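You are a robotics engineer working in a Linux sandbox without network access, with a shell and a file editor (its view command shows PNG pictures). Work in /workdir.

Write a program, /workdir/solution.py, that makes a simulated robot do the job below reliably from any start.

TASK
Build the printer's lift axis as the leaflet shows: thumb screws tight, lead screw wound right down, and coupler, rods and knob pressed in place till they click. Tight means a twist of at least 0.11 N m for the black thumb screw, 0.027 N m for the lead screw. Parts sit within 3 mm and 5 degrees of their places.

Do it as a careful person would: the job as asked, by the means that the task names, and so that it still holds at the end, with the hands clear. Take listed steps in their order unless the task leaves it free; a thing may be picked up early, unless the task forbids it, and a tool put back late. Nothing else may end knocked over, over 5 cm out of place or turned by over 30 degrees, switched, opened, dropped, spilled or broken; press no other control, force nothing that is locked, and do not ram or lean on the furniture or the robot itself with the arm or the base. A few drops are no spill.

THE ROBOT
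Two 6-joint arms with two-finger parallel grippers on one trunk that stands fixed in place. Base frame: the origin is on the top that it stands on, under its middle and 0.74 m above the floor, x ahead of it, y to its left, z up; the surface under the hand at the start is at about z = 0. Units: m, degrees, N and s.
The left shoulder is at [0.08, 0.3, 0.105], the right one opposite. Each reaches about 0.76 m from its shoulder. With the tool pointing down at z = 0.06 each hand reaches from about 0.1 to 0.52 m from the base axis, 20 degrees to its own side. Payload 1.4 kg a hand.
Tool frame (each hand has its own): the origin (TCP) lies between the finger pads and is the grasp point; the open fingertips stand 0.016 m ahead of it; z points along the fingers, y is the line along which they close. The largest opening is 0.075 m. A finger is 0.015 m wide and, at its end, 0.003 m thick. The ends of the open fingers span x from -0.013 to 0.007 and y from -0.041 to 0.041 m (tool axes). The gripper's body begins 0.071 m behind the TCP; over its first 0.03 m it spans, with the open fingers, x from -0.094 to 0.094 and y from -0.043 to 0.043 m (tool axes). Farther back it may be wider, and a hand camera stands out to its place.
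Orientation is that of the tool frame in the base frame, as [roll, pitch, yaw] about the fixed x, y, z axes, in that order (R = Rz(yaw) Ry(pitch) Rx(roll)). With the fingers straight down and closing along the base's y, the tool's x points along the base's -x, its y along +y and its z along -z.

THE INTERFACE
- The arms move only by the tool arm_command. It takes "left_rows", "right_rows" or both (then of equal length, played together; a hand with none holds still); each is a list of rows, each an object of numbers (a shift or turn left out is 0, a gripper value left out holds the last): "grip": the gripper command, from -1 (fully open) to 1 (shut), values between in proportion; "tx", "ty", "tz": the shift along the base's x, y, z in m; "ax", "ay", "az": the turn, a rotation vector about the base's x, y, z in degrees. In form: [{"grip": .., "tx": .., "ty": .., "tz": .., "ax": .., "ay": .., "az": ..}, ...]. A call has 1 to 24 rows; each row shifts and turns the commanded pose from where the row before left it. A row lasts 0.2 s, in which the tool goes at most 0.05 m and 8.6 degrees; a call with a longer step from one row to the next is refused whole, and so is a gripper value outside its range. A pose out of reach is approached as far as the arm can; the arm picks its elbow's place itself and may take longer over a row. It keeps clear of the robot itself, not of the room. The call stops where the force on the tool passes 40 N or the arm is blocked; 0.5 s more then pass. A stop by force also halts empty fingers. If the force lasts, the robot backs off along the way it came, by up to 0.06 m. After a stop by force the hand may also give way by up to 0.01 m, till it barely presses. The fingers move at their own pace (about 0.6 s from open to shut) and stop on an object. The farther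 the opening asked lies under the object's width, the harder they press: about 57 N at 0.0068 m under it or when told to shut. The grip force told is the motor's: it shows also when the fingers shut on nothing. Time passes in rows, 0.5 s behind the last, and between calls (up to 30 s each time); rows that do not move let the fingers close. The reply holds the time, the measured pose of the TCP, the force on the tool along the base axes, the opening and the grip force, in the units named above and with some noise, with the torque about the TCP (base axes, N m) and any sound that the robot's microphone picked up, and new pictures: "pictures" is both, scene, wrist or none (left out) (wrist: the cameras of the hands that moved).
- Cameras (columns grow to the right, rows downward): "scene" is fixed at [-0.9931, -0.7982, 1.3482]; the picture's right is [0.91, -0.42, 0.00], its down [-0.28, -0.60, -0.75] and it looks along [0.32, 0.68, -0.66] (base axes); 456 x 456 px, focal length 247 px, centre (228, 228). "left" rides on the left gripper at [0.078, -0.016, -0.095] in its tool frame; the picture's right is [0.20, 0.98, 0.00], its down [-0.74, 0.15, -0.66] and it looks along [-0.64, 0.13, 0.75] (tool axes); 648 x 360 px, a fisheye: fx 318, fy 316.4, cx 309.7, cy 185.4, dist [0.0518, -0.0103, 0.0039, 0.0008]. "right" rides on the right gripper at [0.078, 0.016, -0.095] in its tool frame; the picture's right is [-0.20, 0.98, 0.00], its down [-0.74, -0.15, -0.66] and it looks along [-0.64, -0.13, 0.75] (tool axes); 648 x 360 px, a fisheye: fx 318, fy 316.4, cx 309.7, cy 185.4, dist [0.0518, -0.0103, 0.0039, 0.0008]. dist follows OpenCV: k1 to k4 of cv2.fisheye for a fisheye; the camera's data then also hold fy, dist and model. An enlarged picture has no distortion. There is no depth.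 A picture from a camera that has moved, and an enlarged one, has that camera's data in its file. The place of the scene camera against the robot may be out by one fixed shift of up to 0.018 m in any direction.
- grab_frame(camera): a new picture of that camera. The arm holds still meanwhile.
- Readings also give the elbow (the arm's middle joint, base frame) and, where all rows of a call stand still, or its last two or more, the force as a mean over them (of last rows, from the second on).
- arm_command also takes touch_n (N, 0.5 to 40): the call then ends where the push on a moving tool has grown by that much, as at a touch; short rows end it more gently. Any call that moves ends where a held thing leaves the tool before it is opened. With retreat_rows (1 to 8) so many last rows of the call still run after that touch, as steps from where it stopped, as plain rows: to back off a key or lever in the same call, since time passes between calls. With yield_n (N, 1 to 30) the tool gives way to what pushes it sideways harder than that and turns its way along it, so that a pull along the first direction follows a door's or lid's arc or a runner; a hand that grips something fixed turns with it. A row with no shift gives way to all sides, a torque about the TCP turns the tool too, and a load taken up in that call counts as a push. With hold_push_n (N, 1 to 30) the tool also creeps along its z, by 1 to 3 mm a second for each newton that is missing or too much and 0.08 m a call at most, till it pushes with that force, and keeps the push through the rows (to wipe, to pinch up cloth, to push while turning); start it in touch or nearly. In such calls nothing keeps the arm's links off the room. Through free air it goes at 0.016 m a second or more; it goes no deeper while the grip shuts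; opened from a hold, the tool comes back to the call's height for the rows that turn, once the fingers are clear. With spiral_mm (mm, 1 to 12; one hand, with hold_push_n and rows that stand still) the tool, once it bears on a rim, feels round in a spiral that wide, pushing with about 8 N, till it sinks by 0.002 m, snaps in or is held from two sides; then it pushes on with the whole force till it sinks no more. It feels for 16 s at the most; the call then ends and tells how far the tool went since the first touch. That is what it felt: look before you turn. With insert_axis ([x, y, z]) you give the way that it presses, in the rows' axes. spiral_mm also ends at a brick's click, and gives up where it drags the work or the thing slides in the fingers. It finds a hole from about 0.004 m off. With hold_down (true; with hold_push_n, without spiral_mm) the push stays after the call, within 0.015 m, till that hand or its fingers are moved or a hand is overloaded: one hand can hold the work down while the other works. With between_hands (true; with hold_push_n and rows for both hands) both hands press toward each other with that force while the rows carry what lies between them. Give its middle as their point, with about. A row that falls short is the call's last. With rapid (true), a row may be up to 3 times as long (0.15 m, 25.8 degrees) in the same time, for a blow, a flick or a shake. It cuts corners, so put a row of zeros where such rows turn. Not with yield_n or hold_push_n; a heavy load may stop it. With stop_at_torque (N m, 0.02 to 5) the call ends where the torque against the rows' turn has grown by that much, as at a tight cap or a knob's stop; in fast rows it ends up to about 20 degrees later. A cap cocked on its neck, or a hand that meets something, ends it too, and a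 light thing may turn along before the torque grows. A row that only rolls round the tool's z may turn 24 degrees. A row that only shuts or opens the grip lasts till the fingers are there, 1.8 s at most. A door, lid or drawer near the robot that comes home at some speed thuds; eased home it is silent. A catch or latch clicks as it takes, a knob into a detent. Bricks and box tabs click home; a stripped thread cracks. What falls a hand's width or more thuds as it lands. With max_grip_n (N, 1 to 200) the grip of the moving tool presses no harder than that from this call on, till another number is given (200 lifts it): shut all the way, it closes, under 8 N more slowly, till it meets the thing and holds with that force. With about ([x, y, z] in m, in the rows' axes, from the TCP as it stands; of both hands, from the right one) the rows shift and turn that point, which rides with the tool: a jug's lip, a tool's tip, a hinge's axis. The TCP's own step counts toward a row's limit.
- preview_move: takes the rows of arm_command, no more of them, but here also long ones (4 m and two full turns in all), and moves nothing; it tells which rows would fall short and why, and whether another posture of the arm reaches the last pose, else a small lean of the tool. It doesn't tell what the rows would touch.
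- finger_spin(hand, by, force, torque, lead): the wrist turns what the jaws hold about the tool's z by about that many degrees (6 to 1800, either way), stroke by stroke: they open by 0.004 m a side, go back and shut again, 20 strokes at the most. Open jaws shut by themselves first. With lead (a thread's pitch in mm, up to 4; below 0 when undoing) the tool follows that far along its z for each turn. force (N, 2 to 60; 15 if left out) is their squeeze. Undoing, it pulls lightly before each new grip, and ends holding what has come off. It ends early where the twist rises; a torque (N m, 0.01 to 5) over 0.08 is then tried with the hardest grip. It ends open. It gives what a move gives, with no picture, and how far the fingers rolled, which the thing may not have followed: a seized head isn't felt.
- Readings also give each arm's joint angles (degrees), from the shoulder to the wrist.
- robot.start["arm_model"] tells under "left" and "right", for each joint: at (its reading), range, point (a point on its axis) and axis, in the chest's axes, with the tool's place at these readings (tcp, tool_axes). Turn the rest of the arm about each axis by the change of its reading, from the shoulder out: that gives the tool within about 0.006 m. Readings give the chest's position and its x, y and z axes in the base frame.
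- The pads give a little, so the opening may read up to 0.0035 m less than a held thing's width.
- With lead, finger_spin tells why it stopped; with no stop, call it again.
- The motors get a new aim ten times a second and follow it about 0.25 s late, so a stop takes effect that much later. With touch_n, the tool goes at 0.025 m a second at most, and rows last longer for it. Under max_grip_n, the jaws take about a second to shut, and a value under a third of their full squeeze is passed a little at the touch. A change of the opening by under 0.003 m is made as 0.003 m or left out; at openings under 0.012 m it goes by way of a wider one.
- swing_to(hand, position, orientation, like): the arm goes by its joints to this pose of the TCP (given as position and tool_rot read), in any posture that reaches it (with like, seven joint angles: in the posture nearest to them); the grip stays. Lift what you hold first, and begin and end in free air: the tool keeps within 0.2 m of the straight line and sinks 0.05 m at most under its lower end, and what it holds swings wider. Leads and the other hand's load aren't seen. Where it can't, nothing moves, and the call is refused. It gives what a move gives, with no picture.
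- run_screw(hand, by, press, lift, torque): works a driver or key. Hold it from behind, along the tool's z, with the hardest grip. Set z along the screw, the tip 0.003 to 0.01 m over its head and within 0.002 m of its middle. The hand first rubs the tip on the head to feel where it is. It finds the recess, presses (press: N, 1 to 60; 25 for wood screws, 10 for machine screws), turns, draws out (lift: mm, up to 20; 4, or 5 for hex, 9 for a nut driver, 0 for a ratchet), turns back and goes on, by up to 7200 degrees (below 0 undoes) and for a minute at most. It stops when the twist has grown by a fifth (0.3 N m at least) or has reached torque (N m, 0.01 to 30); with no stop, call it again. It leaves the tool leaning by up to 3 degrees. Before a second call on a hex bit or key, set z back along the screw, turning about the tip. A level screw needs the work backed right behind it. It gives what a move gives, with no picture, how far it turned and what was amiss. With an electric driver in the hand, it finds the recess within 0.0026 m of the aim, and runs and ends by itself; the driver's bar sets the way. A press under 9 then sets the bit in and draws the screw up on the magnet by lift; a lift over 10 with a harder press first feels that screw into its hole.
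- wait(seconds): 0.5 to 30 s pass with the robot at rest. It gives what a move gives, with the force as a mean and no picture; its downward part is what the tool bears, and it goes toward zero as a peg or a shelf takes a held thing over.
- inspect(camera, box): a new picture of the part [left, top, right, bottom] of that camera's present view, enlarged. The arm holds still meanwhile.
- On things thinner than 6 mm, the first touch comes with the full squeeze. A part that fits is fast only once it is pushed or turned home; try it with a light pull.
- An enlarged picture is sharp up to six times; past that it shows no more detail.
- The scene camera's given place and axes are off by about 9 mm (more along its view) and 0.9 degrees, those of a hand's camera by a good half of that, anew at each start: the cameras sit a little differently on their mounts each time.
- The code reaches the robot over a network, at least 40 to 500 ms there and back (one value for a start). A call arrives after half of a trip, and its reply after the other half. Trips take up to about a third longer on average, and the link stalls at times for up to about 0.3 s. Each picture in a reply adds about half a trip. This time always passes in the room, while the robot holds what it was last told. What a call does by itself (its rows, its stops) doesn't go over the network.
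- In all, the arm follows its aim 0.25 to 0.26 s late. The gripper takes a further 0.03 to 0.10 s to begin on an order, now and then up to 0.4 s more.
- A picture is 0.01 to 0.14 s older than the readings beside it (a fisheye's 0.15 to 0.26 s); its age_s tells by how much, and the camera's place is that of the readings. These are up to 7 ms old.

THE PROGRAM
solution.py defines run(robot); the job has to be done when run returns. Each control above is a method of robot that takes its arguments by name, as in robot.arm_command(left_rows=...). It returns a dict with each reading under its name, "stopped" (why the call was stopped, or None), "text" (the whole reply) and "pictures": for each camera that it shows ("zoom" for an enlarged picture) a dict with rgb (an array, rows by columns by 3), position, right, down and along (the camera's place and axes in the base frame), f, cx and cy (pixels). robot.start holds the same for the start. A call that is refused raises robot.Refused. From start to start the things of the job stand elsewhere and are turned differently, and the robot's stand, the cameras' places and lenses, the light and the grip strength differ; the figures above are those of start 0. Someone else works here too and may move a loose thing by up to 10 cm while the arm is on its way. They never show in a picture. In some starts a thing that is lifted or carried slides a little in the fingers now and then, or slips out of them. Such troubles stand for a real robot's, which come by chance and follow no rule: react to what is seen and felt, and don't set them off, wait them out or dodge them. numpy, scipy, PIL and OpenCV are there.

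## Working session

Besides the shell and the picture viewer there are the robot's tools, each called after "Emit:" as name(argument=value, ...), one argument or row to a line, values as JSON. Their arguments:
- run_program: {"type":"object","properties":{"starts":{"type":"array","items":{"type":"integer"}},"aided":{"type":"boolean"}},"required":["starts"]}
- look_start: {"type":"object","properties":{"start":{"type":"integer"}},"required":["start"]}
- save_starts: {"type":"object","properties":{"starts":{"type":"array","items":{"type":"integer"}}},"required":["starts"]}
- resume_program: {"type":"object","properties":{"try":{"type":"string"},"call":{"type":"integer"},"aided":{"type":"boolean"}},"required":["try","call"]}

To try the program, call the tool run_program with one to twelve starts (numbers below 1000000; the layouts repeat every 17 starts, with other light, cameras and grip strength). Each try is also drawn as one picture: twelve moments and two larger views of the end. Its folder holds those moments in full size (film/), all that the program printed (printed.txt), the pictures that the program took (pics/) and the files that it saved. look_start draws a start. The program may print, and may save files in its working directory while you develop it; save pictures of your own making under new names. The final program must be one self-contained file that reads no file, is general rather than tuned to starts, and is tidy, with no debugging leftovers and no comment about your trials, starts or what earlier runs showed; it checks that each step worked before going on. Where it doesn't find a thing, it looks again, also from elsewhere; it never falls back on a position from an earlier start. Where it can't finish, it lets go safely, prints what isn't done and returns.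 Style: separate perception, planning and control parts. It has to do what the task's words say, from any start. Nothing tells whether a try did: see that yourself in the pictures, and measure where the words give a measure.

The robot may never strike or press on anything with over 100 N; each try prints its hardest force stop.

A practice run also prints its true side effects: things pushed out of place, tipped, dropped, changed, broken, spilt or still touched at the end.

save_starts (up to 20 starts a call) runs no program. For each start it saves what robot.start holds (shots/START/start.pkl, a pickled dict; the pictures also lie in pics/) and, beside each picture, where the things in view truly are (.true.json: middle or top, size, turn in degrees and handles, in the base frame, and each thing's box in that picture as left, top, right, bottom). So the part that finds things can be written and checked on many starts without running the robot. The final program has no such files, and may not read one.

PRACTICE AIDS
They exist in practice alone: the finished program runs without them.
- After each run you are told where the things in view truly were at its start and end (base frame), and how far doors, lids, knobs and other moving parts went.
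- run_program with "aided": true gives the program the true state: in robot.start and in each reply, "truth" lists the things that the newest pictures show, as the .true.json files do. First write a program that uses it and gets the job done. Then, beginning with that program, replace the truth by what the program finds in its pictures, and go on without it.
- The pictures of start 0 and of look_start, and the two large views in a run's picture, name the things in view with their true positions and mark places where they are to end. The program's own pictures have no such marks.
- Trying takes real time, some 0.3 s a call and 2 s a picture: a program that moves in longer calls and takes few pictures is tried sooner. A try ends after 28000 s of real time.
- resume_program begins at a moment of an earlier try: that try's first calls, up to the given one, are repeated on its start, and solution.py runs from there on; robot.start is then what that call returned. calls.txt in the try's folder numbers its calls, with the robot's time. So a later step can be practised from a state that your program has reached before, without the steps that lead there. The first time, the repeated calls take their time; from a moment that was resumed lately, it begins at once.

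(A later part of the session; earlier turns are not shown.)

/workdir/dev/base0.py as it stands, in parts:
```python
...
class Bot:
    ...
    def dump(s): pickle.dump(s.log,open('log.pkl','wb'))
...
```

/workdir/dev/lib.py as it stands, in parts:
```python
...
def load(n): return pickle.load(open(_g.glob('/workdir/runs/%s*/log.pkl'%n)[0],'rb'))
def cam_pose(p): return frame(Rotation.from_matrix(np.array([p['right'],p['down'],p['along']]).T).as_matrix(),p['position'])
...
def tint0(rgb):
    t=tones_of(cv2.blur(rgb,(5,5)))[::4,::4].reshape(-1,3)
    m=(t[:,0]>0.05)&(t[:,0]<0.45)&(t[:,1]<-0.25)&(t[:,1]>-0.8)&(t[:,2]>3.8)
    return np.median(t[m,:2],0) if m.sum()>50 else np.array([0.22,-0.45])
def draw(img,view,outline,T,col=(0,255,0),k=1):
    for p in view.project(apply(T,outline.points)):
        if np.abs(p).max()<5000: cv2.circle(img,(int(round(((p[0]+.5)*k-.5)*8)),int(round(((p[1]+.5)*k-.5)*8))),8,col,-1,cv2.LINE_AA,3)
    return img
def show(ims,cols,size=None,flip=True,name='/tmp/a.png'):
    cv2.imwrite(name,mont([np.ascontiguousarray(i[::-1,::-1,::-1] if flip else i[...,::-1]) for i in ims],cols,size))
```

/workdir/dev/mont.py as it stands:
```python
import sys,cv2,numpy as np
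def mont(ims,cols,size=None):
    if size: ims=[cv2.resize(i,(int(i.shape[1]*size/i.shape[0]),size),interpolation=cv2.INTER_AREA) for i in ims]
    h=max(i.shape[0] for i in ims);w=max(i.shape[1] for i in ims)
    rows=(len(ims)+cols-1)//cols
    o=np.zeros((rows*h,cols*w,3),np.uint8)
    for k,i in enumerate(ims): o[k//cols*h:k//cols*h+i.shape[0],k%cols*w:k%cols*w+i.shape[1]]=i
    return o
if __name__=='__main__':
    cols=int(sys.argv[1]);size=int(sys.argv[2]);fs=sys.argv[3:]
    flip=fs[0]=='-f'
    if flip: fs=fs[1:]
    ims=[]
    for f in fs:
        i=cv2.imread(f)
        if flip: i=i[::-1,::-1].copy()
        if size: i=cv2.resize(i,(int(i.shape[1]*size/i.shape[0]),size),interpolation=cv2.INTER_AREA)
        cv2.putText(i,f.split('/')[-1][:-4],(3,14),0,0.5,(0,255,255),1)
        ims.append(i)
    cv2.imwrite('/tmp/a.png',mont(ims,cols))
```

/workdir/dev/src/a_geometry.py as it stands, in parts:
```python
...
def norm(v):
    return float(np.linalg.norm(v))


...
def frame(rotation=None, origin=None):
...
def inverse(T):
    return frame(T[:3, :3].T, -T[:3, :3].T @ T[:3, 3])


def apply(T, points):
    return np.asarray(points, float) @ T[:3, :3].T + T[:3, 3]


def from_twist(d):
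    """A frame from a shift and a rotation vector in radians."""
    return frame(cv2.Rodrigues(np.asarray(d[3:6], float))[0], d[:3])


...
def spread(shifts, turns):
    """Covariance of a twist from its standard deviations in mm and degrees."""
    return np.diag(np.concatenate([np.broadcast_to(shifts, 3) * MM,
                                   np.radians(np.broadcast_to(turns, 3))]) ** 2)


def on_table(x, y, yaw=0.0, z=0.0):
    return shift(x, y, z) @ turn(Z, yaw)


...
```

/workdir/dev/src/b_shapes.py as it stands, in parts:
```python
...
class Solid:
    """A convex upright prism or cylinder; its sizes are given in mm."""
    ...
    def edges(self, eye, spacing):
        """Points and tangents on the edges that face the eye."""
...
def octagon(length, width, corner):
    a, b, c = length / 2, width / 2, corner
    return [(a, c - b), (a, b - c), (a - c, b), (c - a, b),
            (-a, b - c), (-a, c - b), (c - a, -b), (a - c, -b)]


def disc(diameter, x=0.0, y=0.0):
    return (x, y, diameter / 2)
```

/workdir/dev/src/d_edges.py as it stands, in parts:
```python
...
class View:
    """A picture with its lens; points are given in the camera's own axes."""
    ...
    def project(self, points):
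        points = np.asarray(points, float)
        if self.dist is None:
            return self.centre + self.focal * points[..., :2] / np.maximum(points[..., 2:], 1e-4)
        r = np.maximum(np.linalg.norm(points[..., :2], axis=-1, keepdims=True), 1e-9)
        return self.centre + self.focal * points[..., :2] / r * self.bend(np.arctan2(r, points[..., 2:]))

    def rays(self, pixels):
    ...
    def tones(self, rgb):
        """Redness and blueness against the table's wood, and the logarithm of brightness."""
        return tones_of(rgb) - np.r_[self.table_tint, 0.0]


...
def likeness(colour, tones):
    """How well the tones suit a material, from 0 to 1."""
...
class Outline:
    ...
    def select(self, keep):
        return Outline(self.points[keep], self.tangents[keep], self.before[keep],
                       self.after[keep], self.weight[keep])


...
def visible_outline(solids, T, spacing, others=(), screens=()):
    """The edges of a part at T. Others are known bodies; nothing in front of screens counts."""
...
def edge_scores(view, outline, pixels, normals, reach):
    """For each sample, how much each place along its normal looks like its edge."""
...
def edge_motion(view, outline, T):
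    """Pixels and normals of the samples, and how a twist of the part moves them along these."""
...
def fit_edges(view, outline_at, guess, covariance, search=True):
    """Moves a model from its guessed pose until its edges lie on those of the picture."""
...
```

Emit:
run_program(
  starts=[6,15,3,13],
  aided=true,
)

```text
start 6: the program ran to its end; ended at 195 s after 222 calls; force stops 0; side effects: none; picture: runs/008_start6/film.png
truly, at the start (base frame, m): axis foot middle [0.184, -0.09, 0.023], turned -54.0 degrees; lift motor middle [0.296, 0.273, 0.03], turned 99.0 degrees; motor strap middle [0.245, 0.173, 0.004], turned -118.0 degrees; brass bushing middle [0.336, 0.169, 0.012], turned 111.0 degrees; stop sleeve middle [0.406, 0.104, 0.03], turned -149.0 degrees; lift carriage middle [0.279, -0.312, 0.01], turned -80.0 degrees; top block middle [0.333, -0.078, 0.009], turned 45.0 degrees; black thumb screw middle [0.517, -0.298, 0.009], turned 153.0 degrees; guide rod middle [0.412, -0.136, 0.09], turned 90.0 degrees; black thumb screw middle [0.424, -0.344, 0.009], turned 10.0 degrees; guide rod middle [0.412, -0.178, 0.09], turned 90.0 degrees; shaft coupler middle [0.303, 0.078, 0.01], turned -147.0 degrees; lead screw middle [0.412, -0.22, 0.073], turned 90.0 degrees; jog knob middle [0.413, 0.221, 0.009], turned 113.0 degrees; filament drive wheel middle [0.38, 0.372, 0.009], turned 90.0 degrees; output bearing middle [0.317, 0.372, 0.004], turned 90.0 degrees
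truly, at the end (base frame, m): axis foot middle [0.184, -0.09, 0.023], turned -54.0 degrees; lift motor middle [0.296, 0.273, 0.03], turned 99.0 degrees; motor strap middle [0.245, 0.173, 0.004], turned -118.0 degrees; stop sleeve middle [0.168, 0.119, 0.03], turned 20.0 degrees; brass bushing middle [0.336, 0.169, 0.012], turned 111.0 degrees; stop sleeve middle [0.406, 0.104, 0.03], turned -149.0 degrees; brass bushing middle [0.241, 0.078, 0.012], turned 96.0 degrees; lift carriage middle [0.279, -0.312, 0.01], turned -80.0 degrees; top block middle [0.333, -0.078, 0.009], turned 45.0 degrees; black thumb screw middle [0.591, -0.152, 0.008], turned 153.0 degrees; guide rod middle [0.412, -0.136, 0.09], turned 90.0 degrees; black thumb screw middle [0.424, -0.344, 0.009], turned 10.0 degrees; guide rod middle [0.412, -0.178, 0.09], turned 90.0 degrees; shaft coupler middle [0.303, 0.078, 0.01], turned -147.0 degrees; lead screw middle [0.412, -0.22, 0.073], turned 90.0 degrees; jog knob middle [0.413, 0.221, 0.009], turned 113.0 degrees
0.1849 -0.0966  0.1218] err [-0.2  1.7  5. ] [ 0.7 -0.   1.7] F [0.0, 0.9, 1.5] q [ 67.3   3.3 101.8  78.7   2.8 -38.8]
right to [ 0.1354 -0.1542  0.1163] err [ 1.5  1.1 -1.6] [-0.2  0.6  0. ] F [0.7, 0.6, 0.2] q [ 61.5 -29.2 127.9  65.5  -2.5  -6.2]
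right to [ 0.1485 -0.0737  0.1512] err [-5.7 -1.6 -2.5] [ 0.6 -0.   0.1] F [-0.6, -1.2, -1.0] q [ 61.   -7.2 105.6  81.2   2.5  86.1]
right to [ 0.1693 -0.0806  0.151 ] err [-0.3  0.4 -0.1] [-0.2 -0.1 -0.2] F [-1.8, -0.7, -0.8] q [ 57.3  -2.6 100.5  85.3   5.9  88.7]
right to [ 0.1485 -0.0737  0.1512] err [6.3 0.4 1. ] [-0.7 -0.3 -1.5] F [1.8, 0.7, 1.1] q [ 59.4  -4.7 102.4  82.9   3.4  86.1]
right to [ 0.1615 -0.1473  0.1589] err [-2.3  0.1  0.7] [-0.7  0.   0.5] F [0.5, 0.7, 1.4] q [ 57.6 -18.8 111.3  78.6  -6.8 -29.7]
right to [ 0.1467 -0.1227  0.1246] err [-0.  -0.7 -0.9] [0.4 0.4 0.5] F [1.2, 0.9, 2.9] q [ 63.1 -20.4 120.8  65.2   0.1   3.9]
right to [ 0.192  -0.1102  0.1524] err [-3.6 -0.7 -0.4] [ 0.1 -0.4  0.7] F [-1.2, -2.0, -1.3] q [55.7 -0.8 99.  81.4  5.8 23.2]
right to [ 0.1791 -0.1413  0.1387] err [3.8 0.3 1.9] [-0.6 -0.3 -1.1] F [-0.4, 1.6, 1.0] q [ 50.8 -21.7 117.8  70.  -12.4 -45.7]
right to [ 0.1829 -0.1416  0.1356] err [-0.2 -0.2  0.1] [-0.3  0.1  0.2] F [0.2, 1.1, 1.1] q [ 48.3 -25.4 121.6  67.  -16.1 -49.5]
right to [ 0.1791 -0.1413  0.1387] err [-0.5  0.3 -3.5] [ 0.9 -0.1  0.5] F [0.8, -1.3, -1.0] q [ 50.8 -23.2 120.   68.7 -13.9 -47. ]
right to [ 0.1877 -0.1479  0.1471] err [-1.5  1.2 -0.2] [0.2 0.3 0.2] F [-0.7, -0.8, -0.3] q [ 48.8 -17.2 113.1  75.  -12.4 -43.4]
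right to [ 0.1533 -0.175   0.1441] err [4.9 1.4 2.8] [ 0.3 -0.5 -0.4] F [1.7, 0.5, 0.9] q [ 55.4 -18.5 114.3  81.7  -5.4 -34.3]
right to [ 0.2101 -0.146   0.1528] err [-3.2 -3.5 -2.2] [-0.   0.1 -1.1] F [-0.6, -1.0, -0.7] q [ 57.4  -9.5 107.7  83.4   0.4 -70.2]
right to [ 0.1879 -0.1303  0.1265] err [ 3.5 -0.1  4.7] [-0.6 -0.8  0.8] F [0.7, 1.5, 1.2] q [ 57.7  -7.9 109.9  77.7  -5.6 -57.6]
right to [ 0.169  -0.1205  0.1029] err [-0.  -0.5  2.4] [ 0.1 -0.3 -0.2] F [0.9, -0.2, 1.2] q [ 60.8  -5.7 114.   74.   -9.4 -53.6]
right to [ 0.1879 -0.1303  0.1265] err [-5.2  1.  -8. ] [-0.7  1.6  0.1] F [-1.0, -0.5, -1.5] q [ 58.2  -7.3 112.2  76.1  -7.6 -56.6]
right to [ 0.1749 -0.1908  0.1408] err [4.5 1.  4.6] [ 0.2 -1.5 -0. ] F [-0.5, 1.8, 1.4] q [ 32.  -32.2 122.8  77.2 -23.8 -67.1]
right to [ 0.25 -0.33  0.22] err [-1.6  1.2 -4.7] [ 0.8 -0.6  0.9] F [-1.0, 1.6, -1.0] q [ -9.5 -18.   97.7  85.   -3.6  -9.9]
wall 147.89101457595825 68

start 15: the program ran to its end; ended at 242 s after 222 calls; force stops 0; side effects: none; picture: runs/008_start15/film.png
truly, at the start (base frame, m): axis foot middle [0.187, -0.082, 0.023], turned -114.0 degrees; lift motor middle [0.314, -0.128, 0.03], turned -39.0 degrees; motor strap middle [0.267, 0.126, 0.004], turned -77.0 degrees; brass bushing middle [0.397, -0.039, 0.012], turned -85.0 degrees; stop sleeve middle [0.388, 0.001, 0.03], turned -69.0 degrees; brass bushing middle [0.369, 0.148, 0.012], turned -170.0 degrees; lift carriage middle [0.158, -0.254, 0.01], turned -89.0 degrees; top block middle [0.292, 0.062, 0.009], turned 1.0 degrees; black thumb screw middle [0.333, -0.243, 0.009], turned 134.0 degrees; guide rod middle [0.412, -0.136, 0.09], turned 90.0 degrees; black thumb screw middle [0.383, -0.342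, 0.009], turned 155.0 degrees; guide rod middle [0.412, -0.178, 0.09], turned 90.0 degrees; shaft coupler middle [0.244, 0.206, 0.01], turned -128.0 degrees; lead screw middle [0.412, -0.22, 0.073], turned 90.0 degrees; jog knob middle [0.395, 0.239, 0.009], turned -93.0 degrees; filament drive wheel middle [0.38, 0.372, 0.009], turned 90.0 degrees
truly, at the end (base frame, m): axis foot middle [0.187, -0.082, 0.023], turned -114.0 degrees; lift motor middle [0.314, -0.128, 0.03], turned -39.0 degrees; motor strap middle [0.267, 0.126, 0.004], turned -77.0 degrees; stop sleeve middle [0.08, 0.098, 0.03], turned -170.0 degrees; brass bushing middle [0.397, -0.039, 0.012], turned -85.0 degrees; stop sleeve middle [0.388, 0.001, 0.03], turned -69.0 degrees; brass bushing middle [0.369, 0.148, 0.012], turned -170.0 degrees; lift carriage middle [0.158, -0.254, 0.01], turned -89.0 degrees; top block middle [0.292, 0.062, 0.009], turned 1.0 degrees; black thumb screw middle [0.333, -0.243, 0.009], turned 134.0 degrees; guide rod middle [0.412, -0.136, 0.09], turned 90.0 degrees; black thumb screw middle [0.383, -0.342, 0.009], turned 155.0 degrees; guide rod middle [0.412, -0.178, 0.09], turned 90.0 degrees; shaft coupler middle [0.244, 0.206, 0.01], turned -128.0 degrees; lead screw middle [0.412, -0.22, 0.073], turned 90.0 degrees; jog knob middle [0.395, 0.239, 0.009], turned -93.0 degrees
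]
right to [ 0.1331 -0.1701  0.1656] err [-2.2  1.5 -1.6] [0.1 0.9 0.3] F [0.4, -0.4, 1.5] q [ 61.5 -34.4 119.2  75.6  -2.9 -10.6]
right to [ 0.1388 -0.1465  0.1163] err [ 1.1 -0.8  1.2] [ 0.2 -0.5 -0.5] F [0.5, 1.6, 1.1] q [ 62.5 -28.5 127.   64.8  -1.3  -5.3]
right to [ 0.1514 -0.0659  0.1512] err [-2.3 -0.7 -4.5] [0.4 0.4 0.5] F [-0.7, -0.5, -1.1] q [ 60.5  -4.5 103.7  80.8   2.2  84.7]
right to [ 0.1727 -0.0729  0.1506] err [-1.   0.6  1.9] [0.2 0.3 0. ] F [-0.7, -1.6, -0.4] q [57.5 -0.9 98.6 85.5  5.4 88.4]
right to [ 0.1514 -0.0659  0.1512] err [ 4.8  1.1 -0.3] [-0.8 -0.5 -1.1] F [1.2, 1.2, 1.9] q [ 60.1  -2.9 101.   82.5   3.5  86.1]
right to [ 0.1648 -0.1395  0.1589] err [-1.5 -1.3  2.1] [-0.7  0.2  0.1] F [0.1, 1.6, 2.9] q [ 57.5 -17.  109.8  78.4  -7.  -29.7]
right to [ 0.1499 -0.1149  0.1246] err [-0.6  1.8  0.6] [ 0.5 -0.1  0.6] F [1.1, 1.0, 0.8] q [ 64.  -18.3 119.1  64.6   0.6   4.4]
right to [ 0.1951 -0.1022  0.1524] err [-1.2 -2.7 -4.1] [-0.2 -0.1  0.3] F [-0.7, -2.6, -1.1] q [55.4  1.3 97.8 81.   5.7 22.9]
right to [ 0.1825 -0.1333  0.1387] err [2.3 1.1 3.3] [-0.4  0.1 -1.1] F [0.1, 0.6, 1.4] q [ 51.8 -20.  116.4  69.5 -12.6 -44.9]
right to [ 0.1865 -0.134   0.1361] err [-0.7  0.7  0.5] [-0.2  0.1  0.4] F [-0.1, 1.8, 1.2] q [ 49.1 -23.5 120.4  66.2 -16.  -49.1]
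right to [ 0.1825 -0.1333  0.1387] err [-1.  -1.5 -4.4] [0.5 0.3 0.1] F [-0.4, -1.2, -1.5] q [ 51.3 -21.5 119.2  68.  -13.7 -46.4]
right to [ 0.191  -0.1399  0.1471] err [-1.4  1.1 -0.1] [ 0.1 -0.3  0.4] F [-0.1, -0.7, -1.3] q [ 50.  -15.8 112.1  74.1 -11.7 -42.8]
right to [ 0.1568 -0.1671  0.1442] err [4.9 2.8 3.7] [ 0.6 -0.3  0. ] F [0.4, 0.3, 1.1] q [ 56.  -16.6 112.8  81.2  -5.7 -34.4]
right to [ 0.2134 -0.1379  0.1528] err [-5.  -3.1 -3.6] [-0.3 -0.1 -1.1] F [-0.3, -1.1, -1.3] q [ 58.5  -7.7 106.6  82.9   0.8 -69.4]
right to [ 0.1911 -0.1223  0.1265] err [2.  1.5 6.4] [-0.1 -0.7  1.4] F [0.5, -0.4, 0.6] q [ 58.4  -6.2 107.9  77.7  -6.1 -57.9]
right to [ 0.1908 -0.1251  0.1025] err [1.  0.4 0.3] [0.3 0.1 0.2] F [-1.3, -1.3, -0.1] q [ 54.8  -3.5 112.5  73.4  -9.9 -54.3]
right to [ 0.1911 -0.1223  0.1265] err [-1.9 -2.5 -8.1] [-0.9  1.2 -1.3] F [-0.2, -0.3, -0.9] q [ 57.6  -5.8 110.9  75.8  -7.3 -56.1]
right to [ 0.1785 -0.1829  0.1408] err [3.4 3.6 5.6] [ 0.4 -1.7  0.2] F [0.5, -0.4, 0.6] q [ 34.9 -30.9 122.1  75.3 -23.3 -64.6]
right to [ 0.25 -0.33  0.22] err [-3.7 -1.2 -3.7] [ 1.  -0.2  0.6] F [-1.7, 1.6, -1.9] q [-10.5 -17.7  97.2  85.7  -3.8 -10.4]
wall 151.44532418251038 68

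start 3: the program ran to its end; ended at 206 s after 222 calls; force stops 0; side effects: none; picture: runs/008_start3/film.png
truly, at the start (base frame, m): axis foot middle [0.283, -0.061, 0.023], turned -80.0 degrees; lift motor middle [0.391, 0.055, 0.03], turned -92.0 degrees; motor strap middle [0.255, 0.181, 0.004], turned -116.0 degrees; stop sleeve middle [0.231, -0.181, 0.03], turned -173.0 degrees; stop sleeve middle [0.191, 0.071, 0.03], turned -48.0 degrees; brass bushing middle [0.386, -0.072, 0.012], turned 156.0 degrees; lift carriage middle [0.284, -0.264, 0.01], turned -143.0 degrees; top block middle [0.067, -0.129, 0.009], turned -137.0 degrees; black thumb screw middle [0.412, -0.262, 0.026], turned 90.0 degrees; guide rod middle [0.412, -0.136, 0.09], turned 90.0 degrees; black thumb screw middle [0.406, -0.354, 0.009], turned -76.0 degrees; guide rod middle [0.412, -0.178, 0.09], turned 90.0 degrees; shaft coupler middle [0.268, 0.073, 0.01], turned 39.0 degrees; lead screw middle [0.412, -0.22, 0.073], turned 90.0 degrees; jog knob middle [0.318, 0.083, 0.009], turned 126.0 degrees; filament drive wheel middle [0.38, 0.372, 0.009], turned 90.0 degrees
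truly, at the end (base frame, m): axis foot middle [0.283, -0.061, 0.023], turned -80.0 degrees; lift motor middle [0.391, 0.055, 0.03], turned -92.0 degrees; motor strap middle [0.255, 0.181, 0.004], turned -116.0 degrees; stop sleeve middle [0.231, -0.181, 0.03], turned -173.0 degrees; brass bushing middle [0.17, -0.144, 0.012], turned 88.0 degrees; stop sleeve middle [0.191, 0.071, 0.03], turned -48.0 degrees; brass bushing middle [0.386, -0.072, 0.012], turned 156.0 degrees; lift carriage middle [0.284, -0.264, 0.01], turned -143.0 degrees; top block middle [0.067, -0.129, 0.009], turned -137.0 degrees; black thumb screw middle [0.412, -0.262, 0.026], turned 90.0 degrees; guide rod middle [0.412, -0.136, 0.09], turned 90.0 degrees; black thumb screw middle [0.406, -0.354, 0.009], turned -76.0 degrees; guide rod middle [0.412, -0.178, 0.09], turned 90.0 degrees; shaft coupler middle [0.268, 0.073, 0.01], turned 39.0 degrees; lead screw middle [0.412, -0.22, 0.073], turned 90.0 degrees; jog knob middle [0.318, 0.083, 0.009], turned 126.0 degrees
.9  28.4]
right to [ 0.2393 -0.0848  0.1244] err [0.3 1.5 2.3] [ 0.4  0.3 -0.2] F [1.2, 1.1, -0.1] q [ 49.7  -1.7 105.1  62.3  -0.2   3.7]
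right to [ 0.2872 -0.08    0.1533] err [-3.4 -0.8  4.1] [ 0.6 -0.3  0.9] F [-1.0, -0.9, -0.6] q [43.6 16.8 77.4 83.7  4.5 23.3]
right to [ 0.2643 -0.1097  0.1382] err [ 3.3 -0.3 -1.7] [-1.1  0.  -0.7] F [0.7, 0.0, -0.5] q [ 40.6  -2.5 103.6  66.5 -13.4 -43.6]
right to [ 0.2698 -0.1147  0.1393] err [-0.4 -0.1  0.2] [-0.1  0.1 -0. ] F [0.1, 1.5, 0.9] q [ 37.7  -6.5 107.2  63.6 -17.2 -47.1]
right to [ 0.2643 -0.1097  0.1382] err [-0.6 -1.4 -0.3] [ 1.4 -0.6  0.3] F [-1.5, -1.6, -1.5] q [ 40.   -5.  105.9  65.1 -15.2 -45. ]
right to [ 0.2732 -0.1189  0.1459] err [-0.6  2.2  0.2] [0.1 0.2 0.5] F [-1.6, -1.6, -2.8] q [ 39.5   1.   97.7  72.3 -11.8 -40.4]
right to [ 0.2352 -0.1386  0.1432] err [4.  0.9 0.1] [ 0.   0.1 -0.7] F [2.2, 1.4, 0.2] q [ 44.4  -0.1 100.   78.4  -4.8 -32.4]
right to [ 0.2299 -0.0833  0.1467] err [-1.5 -1.8  0.3] [-0.8  0.7  0.3] F [1.1, 1.3, 0.6] q [ 51.4  -3.4 102.1  67.    2.3  12. ]
right to [ 0.1971 -0.0893  0.1311] err [-0.7 -1.2  1. ] [-0.3  0.3 -0.3] F [0.8, 0.9, 0.9] q [ 63.4 -14.2 115.8  58.6  14.   16.7]
right to [ 0.1915 -0.0856  0.1312] err [-0.8 -0.4  0.2] [-0.2 -0.2  0.1] F [0.6, 0.2, 0.2] q [ 66.9 -17.4 119.2  55.1  17.6  19.7]
right to [ 0.1971 -0.0893  0.1311] err [-0.9 -0.3 -1.9] [ 0.7 -0.5 -0.2] F [-0.3, -0.3, -0.7] q [ 63.8 -15.2 117.5  56.7  14.5  16.9]
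right to [ 0.2796 -0.1018  0.1257] err [0.4 0.6 1.3] [ 0.1 -0.6 -0. ] F [-1.4, -0.9, -1.2] q [ 46.2   9.2  93.4  76.   -5.3 -56. ]
right to [ 0.2522 -0.1573  0.1412] err [-0.2  0.2 -0.6] [-0.7  0.7  0.4] F [1.2, 1.6, 1.3] q [ 29.8 -15.2 114.1  67.  -22.1 -56.6]
right to [0.2119 0.0004 0.1335] err [1.  0.2 2.2] [0.3 0.1 0.4] F [0.4, 0.1, -0.3] q [64.6 15.  84.  81.9 17.9 91.7]
right to [ 0.2221 -0.1317  0.128 ] err [ 0.6  1.3 -0.5] [-0.5 -0.9 -0.2] F [1.8, 0.4, 0.6] q [ 46.3 -13.9 115.5  62.   -2.6 -10.4]
right to [ 0.2261 -0.1357  0.1262] err [-0.6 -0.9  0.5] [ 0.   0.2 -0.1] F [0.7, 0.6, 0.6] q [ 42.3 -16.9 118.3  59.8  -6.9 -14.1]
right to [ 0.2221 -0.1317  0.128 ] err [-0.2 -1.  -3. ] [1.  0.1 0.4] F [-0.2, -0.3, -1.5] q [ 44.8 -14.6 116.7  61.4  -4.8 -12. ]
right to [ 0.2367 -0.0664  0.1663] err [-0.1 -0.   2.3] [0.2 0.2 0.1] F [-1.6, -2.5, -1.5] q [50.9  6.  87.5 77.8  2.5 23.8]
right to [ 0.25 -0.33  0.22] err [ 4.   0.6 -0.1] [-1.1 -0.5 -0.6] F [-0.6, 0.6, 0.1] q [ -7.8 -16.6  95.8  85.3  -0.9  -7.3]
wall 142.20792412757874 68

start 13: the program ran to its end; ended at 201 s after 222 calls; force stops 0; side effects: none; picture: runs/008_start13/film.png
truly, at the start (base frame, m): axis foot middle [0.242, -0.028, 0.023], turned 42.0 degrees; lift motor middle [0.19, 0.231, 0.03], turned 179.0 degrees; stop sleeve middle [0.474, -0.125, 0.03], turned 88.0 degrees; brass bushing middle [0.255, -0.248, 0.012], turned -172.0 degrees; stop sleeve middle [0.264, -0.156, 0.03], turned -161.0 degrees; brass bushing middle [0.392, 0.201, 0.012], turned 0.0 degrees; lift carriage middle [0.21, -0.329, 0.01], turned 4.0 degrees; top block middle [0.341, -0.332, 0.009], turned 74.0 degrees; black thumb screw middle [0.293, -0.209, 0.009], turned -23.0 degrees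; guide rod middle [0.412, -0.136, 0.09], turned 90.0 degrees; black thumb screw middle [0.481, -0.367, 0.009], turned -179.0 degrees; guide rod middle [0.412, -0.178, 0.09], turned 90.0 degrees; shaft coupler middle [0.436, -0.005, 0.01], turned -72.0 degrees; lead screw middle [0.412, -0.22, 0.073], turned 90.0 degrees; jog knob middle [0.287, 0.144, 0.009], turned 97.0 degrees; filament drive wheel middle [0.38, 0.372, 0.009], turned 90.0 degrees
truly, at the end (base frame, m): axis foot middle [0.242, -0.028, 0.023], turned 42.0 degrees; lift motor middle [0.19, 0.231, 0.03], turned 179.0 degrees; motor strap middle [0.173, 0.136, 0.004], turned -63.0 degrees; stop sleeve middle [0.474, -0.125, 0.03], turned 88.0 degrees; brass bushing middle [0.255, -0.248, 0.012], turned -172.0 degrees; stop sleeve middle [0.264, -0.156, 0.03], turned -161.0 degrees; brass bushing middle [0.392, 0.201, 0.012], turned 0.0 degrees; lift carriage middle [0.21, -0.329, 0.01], turned 4.0 degrees; top block middle [0.341, -0.332, 0.009], turned 74.0 degrees; black thumb screw middle [0.248, -0.292, 0.008], turned 158.0 degrees; guide rod middle [0.412, -0.136, 0.09], turned 90.0 degrees; black thumb screw middle [0.481, -0.367, 0.009], turned -179.0 degrees; guide rod middle [0.412, -0.178, 0.09], turned 90.0 degrees; shaft coupler middle [0.436, -0.005, 0.01], turned -72.0 degrees; lead screw middle [0.412, -0.22, 0.073], turned 90.0 degrees; jog knob middle [0.287, 0.144, 0.009], turned 97.0 degrees
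to [ 0.2303 -0.0807  0.1556] err [-0.3  0.6  3.4] [ 0.8  0.4 -0.1] F [0.7, 0.9, 0.8] q [ 58.2  -7.1 103.8  64.6   3.3 -26. ]
right to [ 0.2375 -0.0291  0.1547] err [ 2.3 -4.5  0.3] [ 0.8 -0.6 -1.2] F [-0.5, -3.3, -1.6] q [ 63.4  15.1  80.9  81.2   3.9 -43.5]
right to [ 0.2426 -0.0346  0.1218] err [-1.1  2.1  2.2] [-0.1 -0.1  1.5] F [-0.5, 0.3, 0.6] q [ 62.6  22.6  78.9  83.    3.4 -40. ]
right to [ 0.2466 -0.0402  0.1178] err [-0.2  0.8 -0.5] [-0.1 -0.2  0.1] F [-1.5, -2.0, -1.2] q [ 59.3  25.4  76.6  85.4   0.4 -36. ]
right to [ 0.2426 -0.0346  0.1218] err [ 1.8  0.5 -3.6] [-0.7  1.1 -1.5] F [2.0, 3.0, 0.3] q [ 61.3  24.   78.3  83.3   2.4 -38.3]
right to [ 0.1824 -0.1123  0.1657] err [-0.6  0.3  3.7] [-0.3 -1.   1. ] F [1.0, -0.3, 0.8] q [ 58.1 -18.7 109.9  68.6  -1.7 -11.5]
right to [ 0.2242 -0.1372  0.146 ] err [1.9 1.8 1.6] [ 0.4 -0.7 -0.6] F [-1.9, 0.8, 0.5] q [ 35.2 -14.4 112.1  72.9 -27.2 -71.1]
right to [ 0.1899 -0.0894  0.1163] err [ 0.2 -0.7  1.4] [1.4 0.6 0.3] F [-0.3, -1.6, 0.2] q [ 57.1 -11.7 116.2  58.6  -3.6  -7.3]
right to [ 0.2074 -0.0098  0.1513] err [-3.5 -2.7 -4.3] [0.6 0.5 0.3] F [-0.6, -0.6, -1.4] q [56.6 11.3 86.7 81.8  2.  84.7]
right to [ 0.2312 -0.0207  0.1467] err [-1.1 -1.2 -0.6] [ 0.3 -0.   0. ] F [-1.1, -1.3, -0.8] q [53.7 15.  82.1 85.8  5.6 88.1]
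right to [ 0.2074 -0.0098  0.1513] err [ 8.2  0.5 -1.9] [-1.3  0.1 -1.3] F [1.0, 1.7, 0.3] q [56.  14.7 81.9 84.8  3.5 85.6]
right to [ 0.2163 -0.0841  0.1588] err [-5.9  2.1  2.9] [-1.   0.6  0.4] F [0.9, 1.6, 0.6] q [ 55.6  -0.4  95.7  76.3  -6.8 -28.3]
right to [ 0.2029 -0.0187  0.1229] err [ 0.4 -0.3  3.6] [ 0.4 -0.4  0.7] F [-0.2, 0.1, 1.4] q [ 72.6   2.9 102.4  62.8  30.6  57.4]
right to [ 0.2029 -0.0585  0.1245] err [-0.6 -0.2 -4.2] [-0.9 -0.5 -0.2] F [1.2, 0.9, 0.3] q [ 59.8  -1.4 106.2  61.4   1.5   4.2]
right to [ 0.2335 -0.0789  0.1387] err [-0.8 -0.2 -4.6] [-0.7  0.4 -0.2] F [-0.3, 0.8, -0.3] q [ 50.4  -3.8 105.5  64.9 -12.9 -43.6]
right to [ 0.2379 -0.0851  0.166 ] err [0.9 1.9 1. ] [ 0.1 -0.2 -0.1] F [0.6, 1.1, 0.7] q [ 47.5  -7.  101.5  68.1 -15.9 -46.7]
right to [ 0.2335 -0.0789  0.1387] err [ 1.3 -1.7  8.1] [ 1.2 -0.5  0.3] F [-0.3, -1.3, -0.2] q [ 49.6  -5.4 104.3  65.9 -13.7 -44.9]
right to [ 0.2422 -0.0862  0.1468] err [-3.9  1.3 -4.4] [-0.1  0.3  0.7] F [-2.2, -0.7, -0.7] q [ 49.1   0.3  99.3  71.1 -11.8 -40.3]
right to [ 0.25 -0.33  0.22] err [ 2.7  0.7 -3.5] [ 0.3  0.9 -0.2] F [0.1, 0.4, -0.8] q [ -8.9 -15.7  95.9  86.   -2.4  -8.3]
wall 148.1901252269745 68
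```

```bash
cd /workdir; ls runs; tail -qn1 runs/00[89]*/printed.txt runs/01*/printed.txt; grep -c STOP runs/00[89]*/printed.txt runs/01*/printed.txt
```

```text
002_start1
003_start0
004_start0
005_start0
006_start8
007_start8
008_start13
008_start15
008_start3
008_start6
wall 148.1901252269745 68
wall 151.44532418251038 68
wall 142.20792412757874 68
wall 147.89101457595825 68
runs/008_start13/printed.txt:0
runs/008_start15/printed.txt:0
runs/008_start3/printed.txt:0
runs/008_start6/printed.txt:0tail: cannot open 'runs/01*/printed.txt' for reading: No such file or directory
grep: runs/01*/printed.txt: No such file or directory
```

```bash
cd /workdir
cat > dev/dimfit.py <<'E'
from lib import *
def dimfit(build,p,keys,obs,spacing,iters=3,cov=spread(1.0,0.7),verbose=True,tol=2.5):
    """obs: list of [view,T,(others,screens)]; refine params by projecting out poses"""
    for it in range(iters):
        S=build(p);H=np.zeros((len(keys),)*2);g=np.zeros(len(keys));sup=[]
        for o in obs:
            v=o[0];ex=o[2] if len(o)>2 else ((),())
            f=fit_edges(v,lambda T:visible_outline(S,T,spacing,*ex),o[1],cov,search=False);o[1]=T=f.pose;sup.append(f.support)
            if f.support<0.3: continue
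            ol=visible_outline(S,T,spacing,*ex);px,n,J,u=edge_motion(v,ol,T);ol,px,n,J=ol.select(u),px[u],n[u],J[u]
            scale=v.focal[0]/norm(T[:3,3])*MM
            pl,sc,_=edge_scores(v,ol,px,n,max(6,2*tol*scale))
            w=tol*scale*(0.6**it)
            pull=sc*np.exp(-0.5*(pl/max(w,1))**2);b=pull.argmax(1);r=pl[np.arange(len(b)),b];s=pull.max(1);W=ol.weight*s/(s+0.15)/(1+(r/(0.3*scale+0.3*w))**2)/scale**2
            eye=inverse(T)[:3,3];K=[]
            from scipy.spatial import cKDTree
            for k in keys:
                q=dict(p);q[k]+=0.05;S2=build(q)
                E=[s.edges(eye,spacing/3) for s in S2 if s.has_edges];P2=np.vstack([e[0] for e in E]);T2=np.vstack([e[1] for e in E])
                _,ii=cKDTree(np.c_[P2,T2*0.01]).query(np.c_[ol.points,ol.tangents*0.01])
                E=[s.edges(eye,spacing/3) for s in S if s.has_edges];P1=np.vstack([e[0] for e in E]);T1=np.vstack([e[1] for e in E])
                _,jj=cKDTree(np.c_[P1,T1*0.01]).query(np.c_[ol.points,ol.tangents*0.01])
                d=P2[ii]-P1[jj];d-=ol.tangents*(d*ol.tangents).sum(1)[:,None];d[np.linalg.norm(d,axis=1)>0.12*MM]=0
                K.append((J[:,:3]*d).sum(1)/0.05)
            K=np.array(K).T
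            A=J.T@(J*W[:,None])+np.linalg.inv(cov)*1e-2;B=J.T@(K*W[:,None]);Ai=np.linalg.inv(A)
            H+=K.T@(K*W[:,None])-B.T@Ai@B;g+=K.T@(W*r)-B.T@Ai@(J.T@(W*r))
        d=np.linalg.solve(H+np.eye(len(keys))*0.5,g)
        for k,x in zip(keys,d): p[k]+=float(np.clip(x,-2,2))
        if verbose: print(it,'sup %.2f'%np.mean(sup),{k:round(p[k],2) for k in keys})
    return sup
E
cat > dev/footfit.py <<'E'
from dimfit import *
def foot(p):
    return [Solid(octagon(150,86,p['pc']),0,p['pz'],'dark',bevel=p['b']),
      Solid(octagon(p['bl'],p['bw'],p['bc']),p['pz'],p['bz'],'teal',holes=[octagon(p['kl'],p['kl'],p['kc']),disc(p['hd'],p['hx']),disc(p['hd'],-p['hx'])],bevel=p['b'])]+\
      [Solid(disc(p['pd'],0,s*p['py']),p['pz'],p['pt'],'teal',holes=[disc(p['ph'],0,s*p['py'])],bevel=p['b']) for s in(1,-1)]
p=dict(pc=5,pz=5,b=0.7,bl=116,bw=54,bc=9,bz=25,kl=44,kc=4,hd=11.5,hx=42,pd=13,py=31,pt=45,ph=6)
S=foot(p);out={}
for st in (6,15,3,13):
    L=load('008_start%d'%st);obs=[]
    F=[t for t in L[0]['truth'] if t['name']=='axis foot'][0];W=on_table(*F['centre'][:2],F['yaw'])
    for l in L:
        if l['name']=='full0': tint=tint0(l['pic']['rgb']);continue
        v=View(l['pic'],tint);T=inverse(cam_pose(l['pic']))@W
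        m=(likeness('teal',v.tones(cv2.blur(v.smooth,(5,5))))>0.5).astype(np.uint8)
        n,lab,stt,cen=cv2.connectedComponentsWithStats(m)
        c0=v.project(apply(T,[0,0,0.02]));k=1+np.argmax(stt[1:,4]/(100+np.linalg.norm(cen[1:]-c0,axis=1)))
        a,b=v.rays(c0),v.rays(cen[k]);T=frame(Rotation.from_rotvec(np.cross(a,b)).as_matrix())@T
        best=None
        for tr in range(4):
            G=T@from_twist(np.random.default_rng(tr).normal(size=6)*[.004,.004,.004,.03,.03,.03]*(tr>0))
            f=fit_edges(v,lambda T:visible_outline(S,T,0.004),G,spread([6,6,6],[2.5,2.5,2.5]))
            if best is None or f.support>best.support: best=f
            if best.support>0.6: break
        obs.append([v,best.pose,((),()),l,best.support,W])
    print(st,np.round([o[4] for o in obs],2))
    out[st]=obs
obs=[o for st in out for o in out[st] if o[4]>0.5][::4]
dimfit(foot,p,[k for k in p if k!='b'],obs,0.003,iters=5,tol=1.5)
S=foot(p);R={}
for st in out:
    R[st]=[]
    for o in out[st]:
        f=fit_edges(o[0],lambda T:visible_outline(S,T,0.003),o[1],spread(2,1.5));o[1]=f.pose
        R[st].append(dict(T=f.pose,info=f.information,sup=f.support,state=o[3]['state'],h=o[3]['h'],cam=cam_pose(o[3]['pic']),W=o[5],qcmd=o[3]['qcmd']))
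    print(st,np.round([r['sup'] for r in R[st]],2))
pickle.dump(R,open('/workdir/dev/footposes.pkl','wb'))
ims=[draw(o[0].rgb.copy(),o[0],visible_outline(S,o[1],0.003),o[1]) for o in (out[6][3],out[15][40],out[3][20])]
show(ims,3)
E
cd dev; time python3 footfit.py
```

```text
6 [0.64 0.61 0.63 0.7  0.55 0.69 0.64 0.68 0.63 0.62 0.65 0.65 0.64 0.62 0.66 0.69 0.65 0.66 0.69 0.62 0.73 0.68 0.7  0.62 0.64 0.71 0.69 0.67 0.69 0.63 0.68 0.67 0.61 0.77 0.76 0.69 0.72 0.77 0.72
 0.72 0.73 0.58 0.69 0.65 0.64 0.74 0.75 0.67 0.7  0.72 0.73 0.73 0.69 0.73 0.66 0.68 0.72 0.74 0.66 0.67 0.71 0.61 0.65 0.67 0.7  0.74]
15 [0.6  0.61 0.38 0.66 0.66 0.67 0.67 0.61 0.68 0.67 0.66 0.64 0.68 0.67 0.59 0.58 0.62 0.67 0.65 0.57 0.66 0.61 0.67 0.68 0.42 0.54 0.55 0.71 0.67 0.71 0.68 0.7  0.68 0.69 0.71 0.63 0.72 0.74 0.71
 0.66 0.67 0.71 0.6  0.6  0.55 0.69 0.67 0.64 0.69 0.71 0.7  0.62 0.55 0.72 0.74 0.45 0.42 0.66 0.67 0.29 0.47 0.67 0.62 0.59 0.61 0.42]
3 [0.75 0.77 0.7  0.67 0.51 0.62 0.66 0.68 0.72 0.73 0.64 0.64 0.66 0.62 0.62 0.64 0.61 0.69 0.69 0.63 0.66 0.7  0.67 0.61 0.7  0.72 0.71 0.6  0.63 0.61 0.69 0.69 0.69 0.66 0.63 0.68 0.66 0.68 0.67
 0.68 0.65 0.65 0.73 0.59 0.59 0.68 0.68 0.62 0.65 0.64 0.67 0.62 0.64 0.66 0.62 0.66 0.66 0.68 0.71 0.66 0.66 0.55 0.68 0.74 0.74 0.7 ]
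13 [0.65 0.64 0.68 0.52 0.61 0.56 0.5  0.61 0.53 0.62 0.62 0.69 0.65 0.61 0.27 0.64 0.62 0.6  0.54 0.66 0.66 0.64 0.63 0.66 0.6  0.58 0.61 0.67 0.49 0.43 0.66 0.7  0.61 0.59 0.63 0.61 0.61 0.65 0.71
 0.71 0.65 0.61 0.73 0.6  0.62 0.67 0.68 0.64 0.34 0.66 0.63 0.61 0.62 0.66 0.65 0.67 0.69 0.67 0.64 0.67 0.61 0.61 0.69 0.65 0.65 0.59]
0 sup 0.66 {'pc': 5.66, 'pz': 5.58, 'bl': 116.01, 'bw': 54.15, 'bc': 8.54, 'bz': 25.72, 'kl': 43.14, 'kc': 3.8, 'hd': 10.4, 'hx': 41.93, 'pd': 13.24, 'py': 30.92, 'pt': 45.17, 'ph': 5.75}
1 sup 0.75 {'pc': 6.07, 'pz': 5.75, 'bl': 116.03, 'bw': 54.27, 'bc': 8.39, 'bz': 25.81, 'kl': 42.54, 'kc': 3.59, 'hd': 9.88, 'hx': 41.82, 'pd': 13.44, 'py': 30.88, 'pt': 44.89, 'ph': 5.57}
2 sup 0.82 {'pc': 6.13, 'pz': 5.78, 'bl': 116.06, 'bw': 54.34, 'bc': 8.32, 'bz': 25.76, 'kl': 42.35, 'kc': 3.52, 'hd': 9.81, 'hx': 41.81, 'pd': 13.62, 'py': 30.87, 'pt': 44.37, 'ph': 5.61}
3 sup 0.84 {'pc': 6.14, 'pz': 5.76, 'bl': 116.1, 'bw': 54.38, 'bc': 8.29, 'bz': 25.7, 'kl': 42.33, 'kc': 3.51, 'hd': 9.8, 'hx': 41.81, 'pd': 13.74, 'py': 30.87, 'pt': 43.94, 'ph': 5.74}
4 sup 0.85 {'pc': 6.15, 'pz': 5.73, 'bl': 116.12, 'bw': 54.39, 'bc': 8.27, 'bz': 25.66, 'kl': 42.33, 'kc': 3.51, 'hd': 9.8, 'hx': 41.82, 'pd': 13.81, 'py': 30.87, 'pt': 43.67, 'ph': 5.8}
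6 [0.83 0.81 0.87 0.87 0.78 0.9  0.83 0.9  0.84 0.81 0.82 0.91 0.85 0.85 0.86 0.9  0.84 0.88 0.86 0.89 0.91 0.9  0.94 0.82 0.85 0.91 0.91 0.87 0.86 0.81 0.91 0.88 0.84 0.9  0.9  0.87 0.84 0.93 0.87
 0.87 0.94 0.72 0.84 0.85 0.83 0.92 0.92 0.86 0.9  0.91 0.88 0.9  0.93 0.93 0.9  0.87 0.94 0.93 0.89 0.85 0.89 0.82 0.84 0.89 0.91 0.96]
15 [0.86 0.86 0.84 0.84 0.89 0.85 0.88 0.89 0.89 0.86 0.87 0.86 0.89 0.85 0.77 0.85 0.86 0.87 0.85 0.74 0.86 0.85 0.88 0.85 0.84 0.84 0.88 0.93 0.86 0.92 0.91 0.92 0.89 0.85 0.88 0.76 0.9  0.89 0.89
 0.87 0.83 0.86 0.78 0.84 0.85 0.83 0.78 0.87 0.89 0.91 0.9  0.9  0.84 0.9  0.93 0.87 0.49 0.87 0.84 0.31 0.82 0.88 0.83 0.8  0.81 0.77]
3 [0.93 0.92 0.93 0.87 0.79 0.81 0.87 0.9  0.93 0.94 0.87 0.88 0.87 0.79 0.81 0.9  0.86 0.95 0.9  0.88 0.91 0.94 0.92 0.71 0.9  0.95 0.94 0.81 0.85 0.85 0.95 0.95 0.82 0.91 0.88 0.92 0.89 0.92 0.95
 0.95 0.83 0.81 0.95 0.8  0.78 0.89 0.91 0.88 0.92 0.94 0.9  0.85 0.85 0.89 0.86 0.92 0.9  0.94 0.92 0.9  0.89 0.77 0.88 0.92 0.94 0.94]
13 [0.88 0.88 0.89 0.73 0.81 0.77 0.76 0.83 0.76 0.86 0.82 0.87 0.89 0.84 0.37 0.89 0.88 0.79 0.76 0.88 0.92 0.89 0.84 0.84 0.87 0.82 0.86 0.9  0.84 0.44 0.91 0.92 0.85 0.78 0.86 0.85 0.84 0.81 0.88
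 0.86 0.9  0.87 0.9  0.8  0.83 0.88 0.9  0.86 0.34 0.81 0.81 0.75 0.78 0.79 0.8  0.85 0.9  0.89 0.89 0.86 0.81 0.86 0.91 0.83 0.83 0.8 ]
real	1m2.703s
user	1m29.731s
sys	0m1.883s
```

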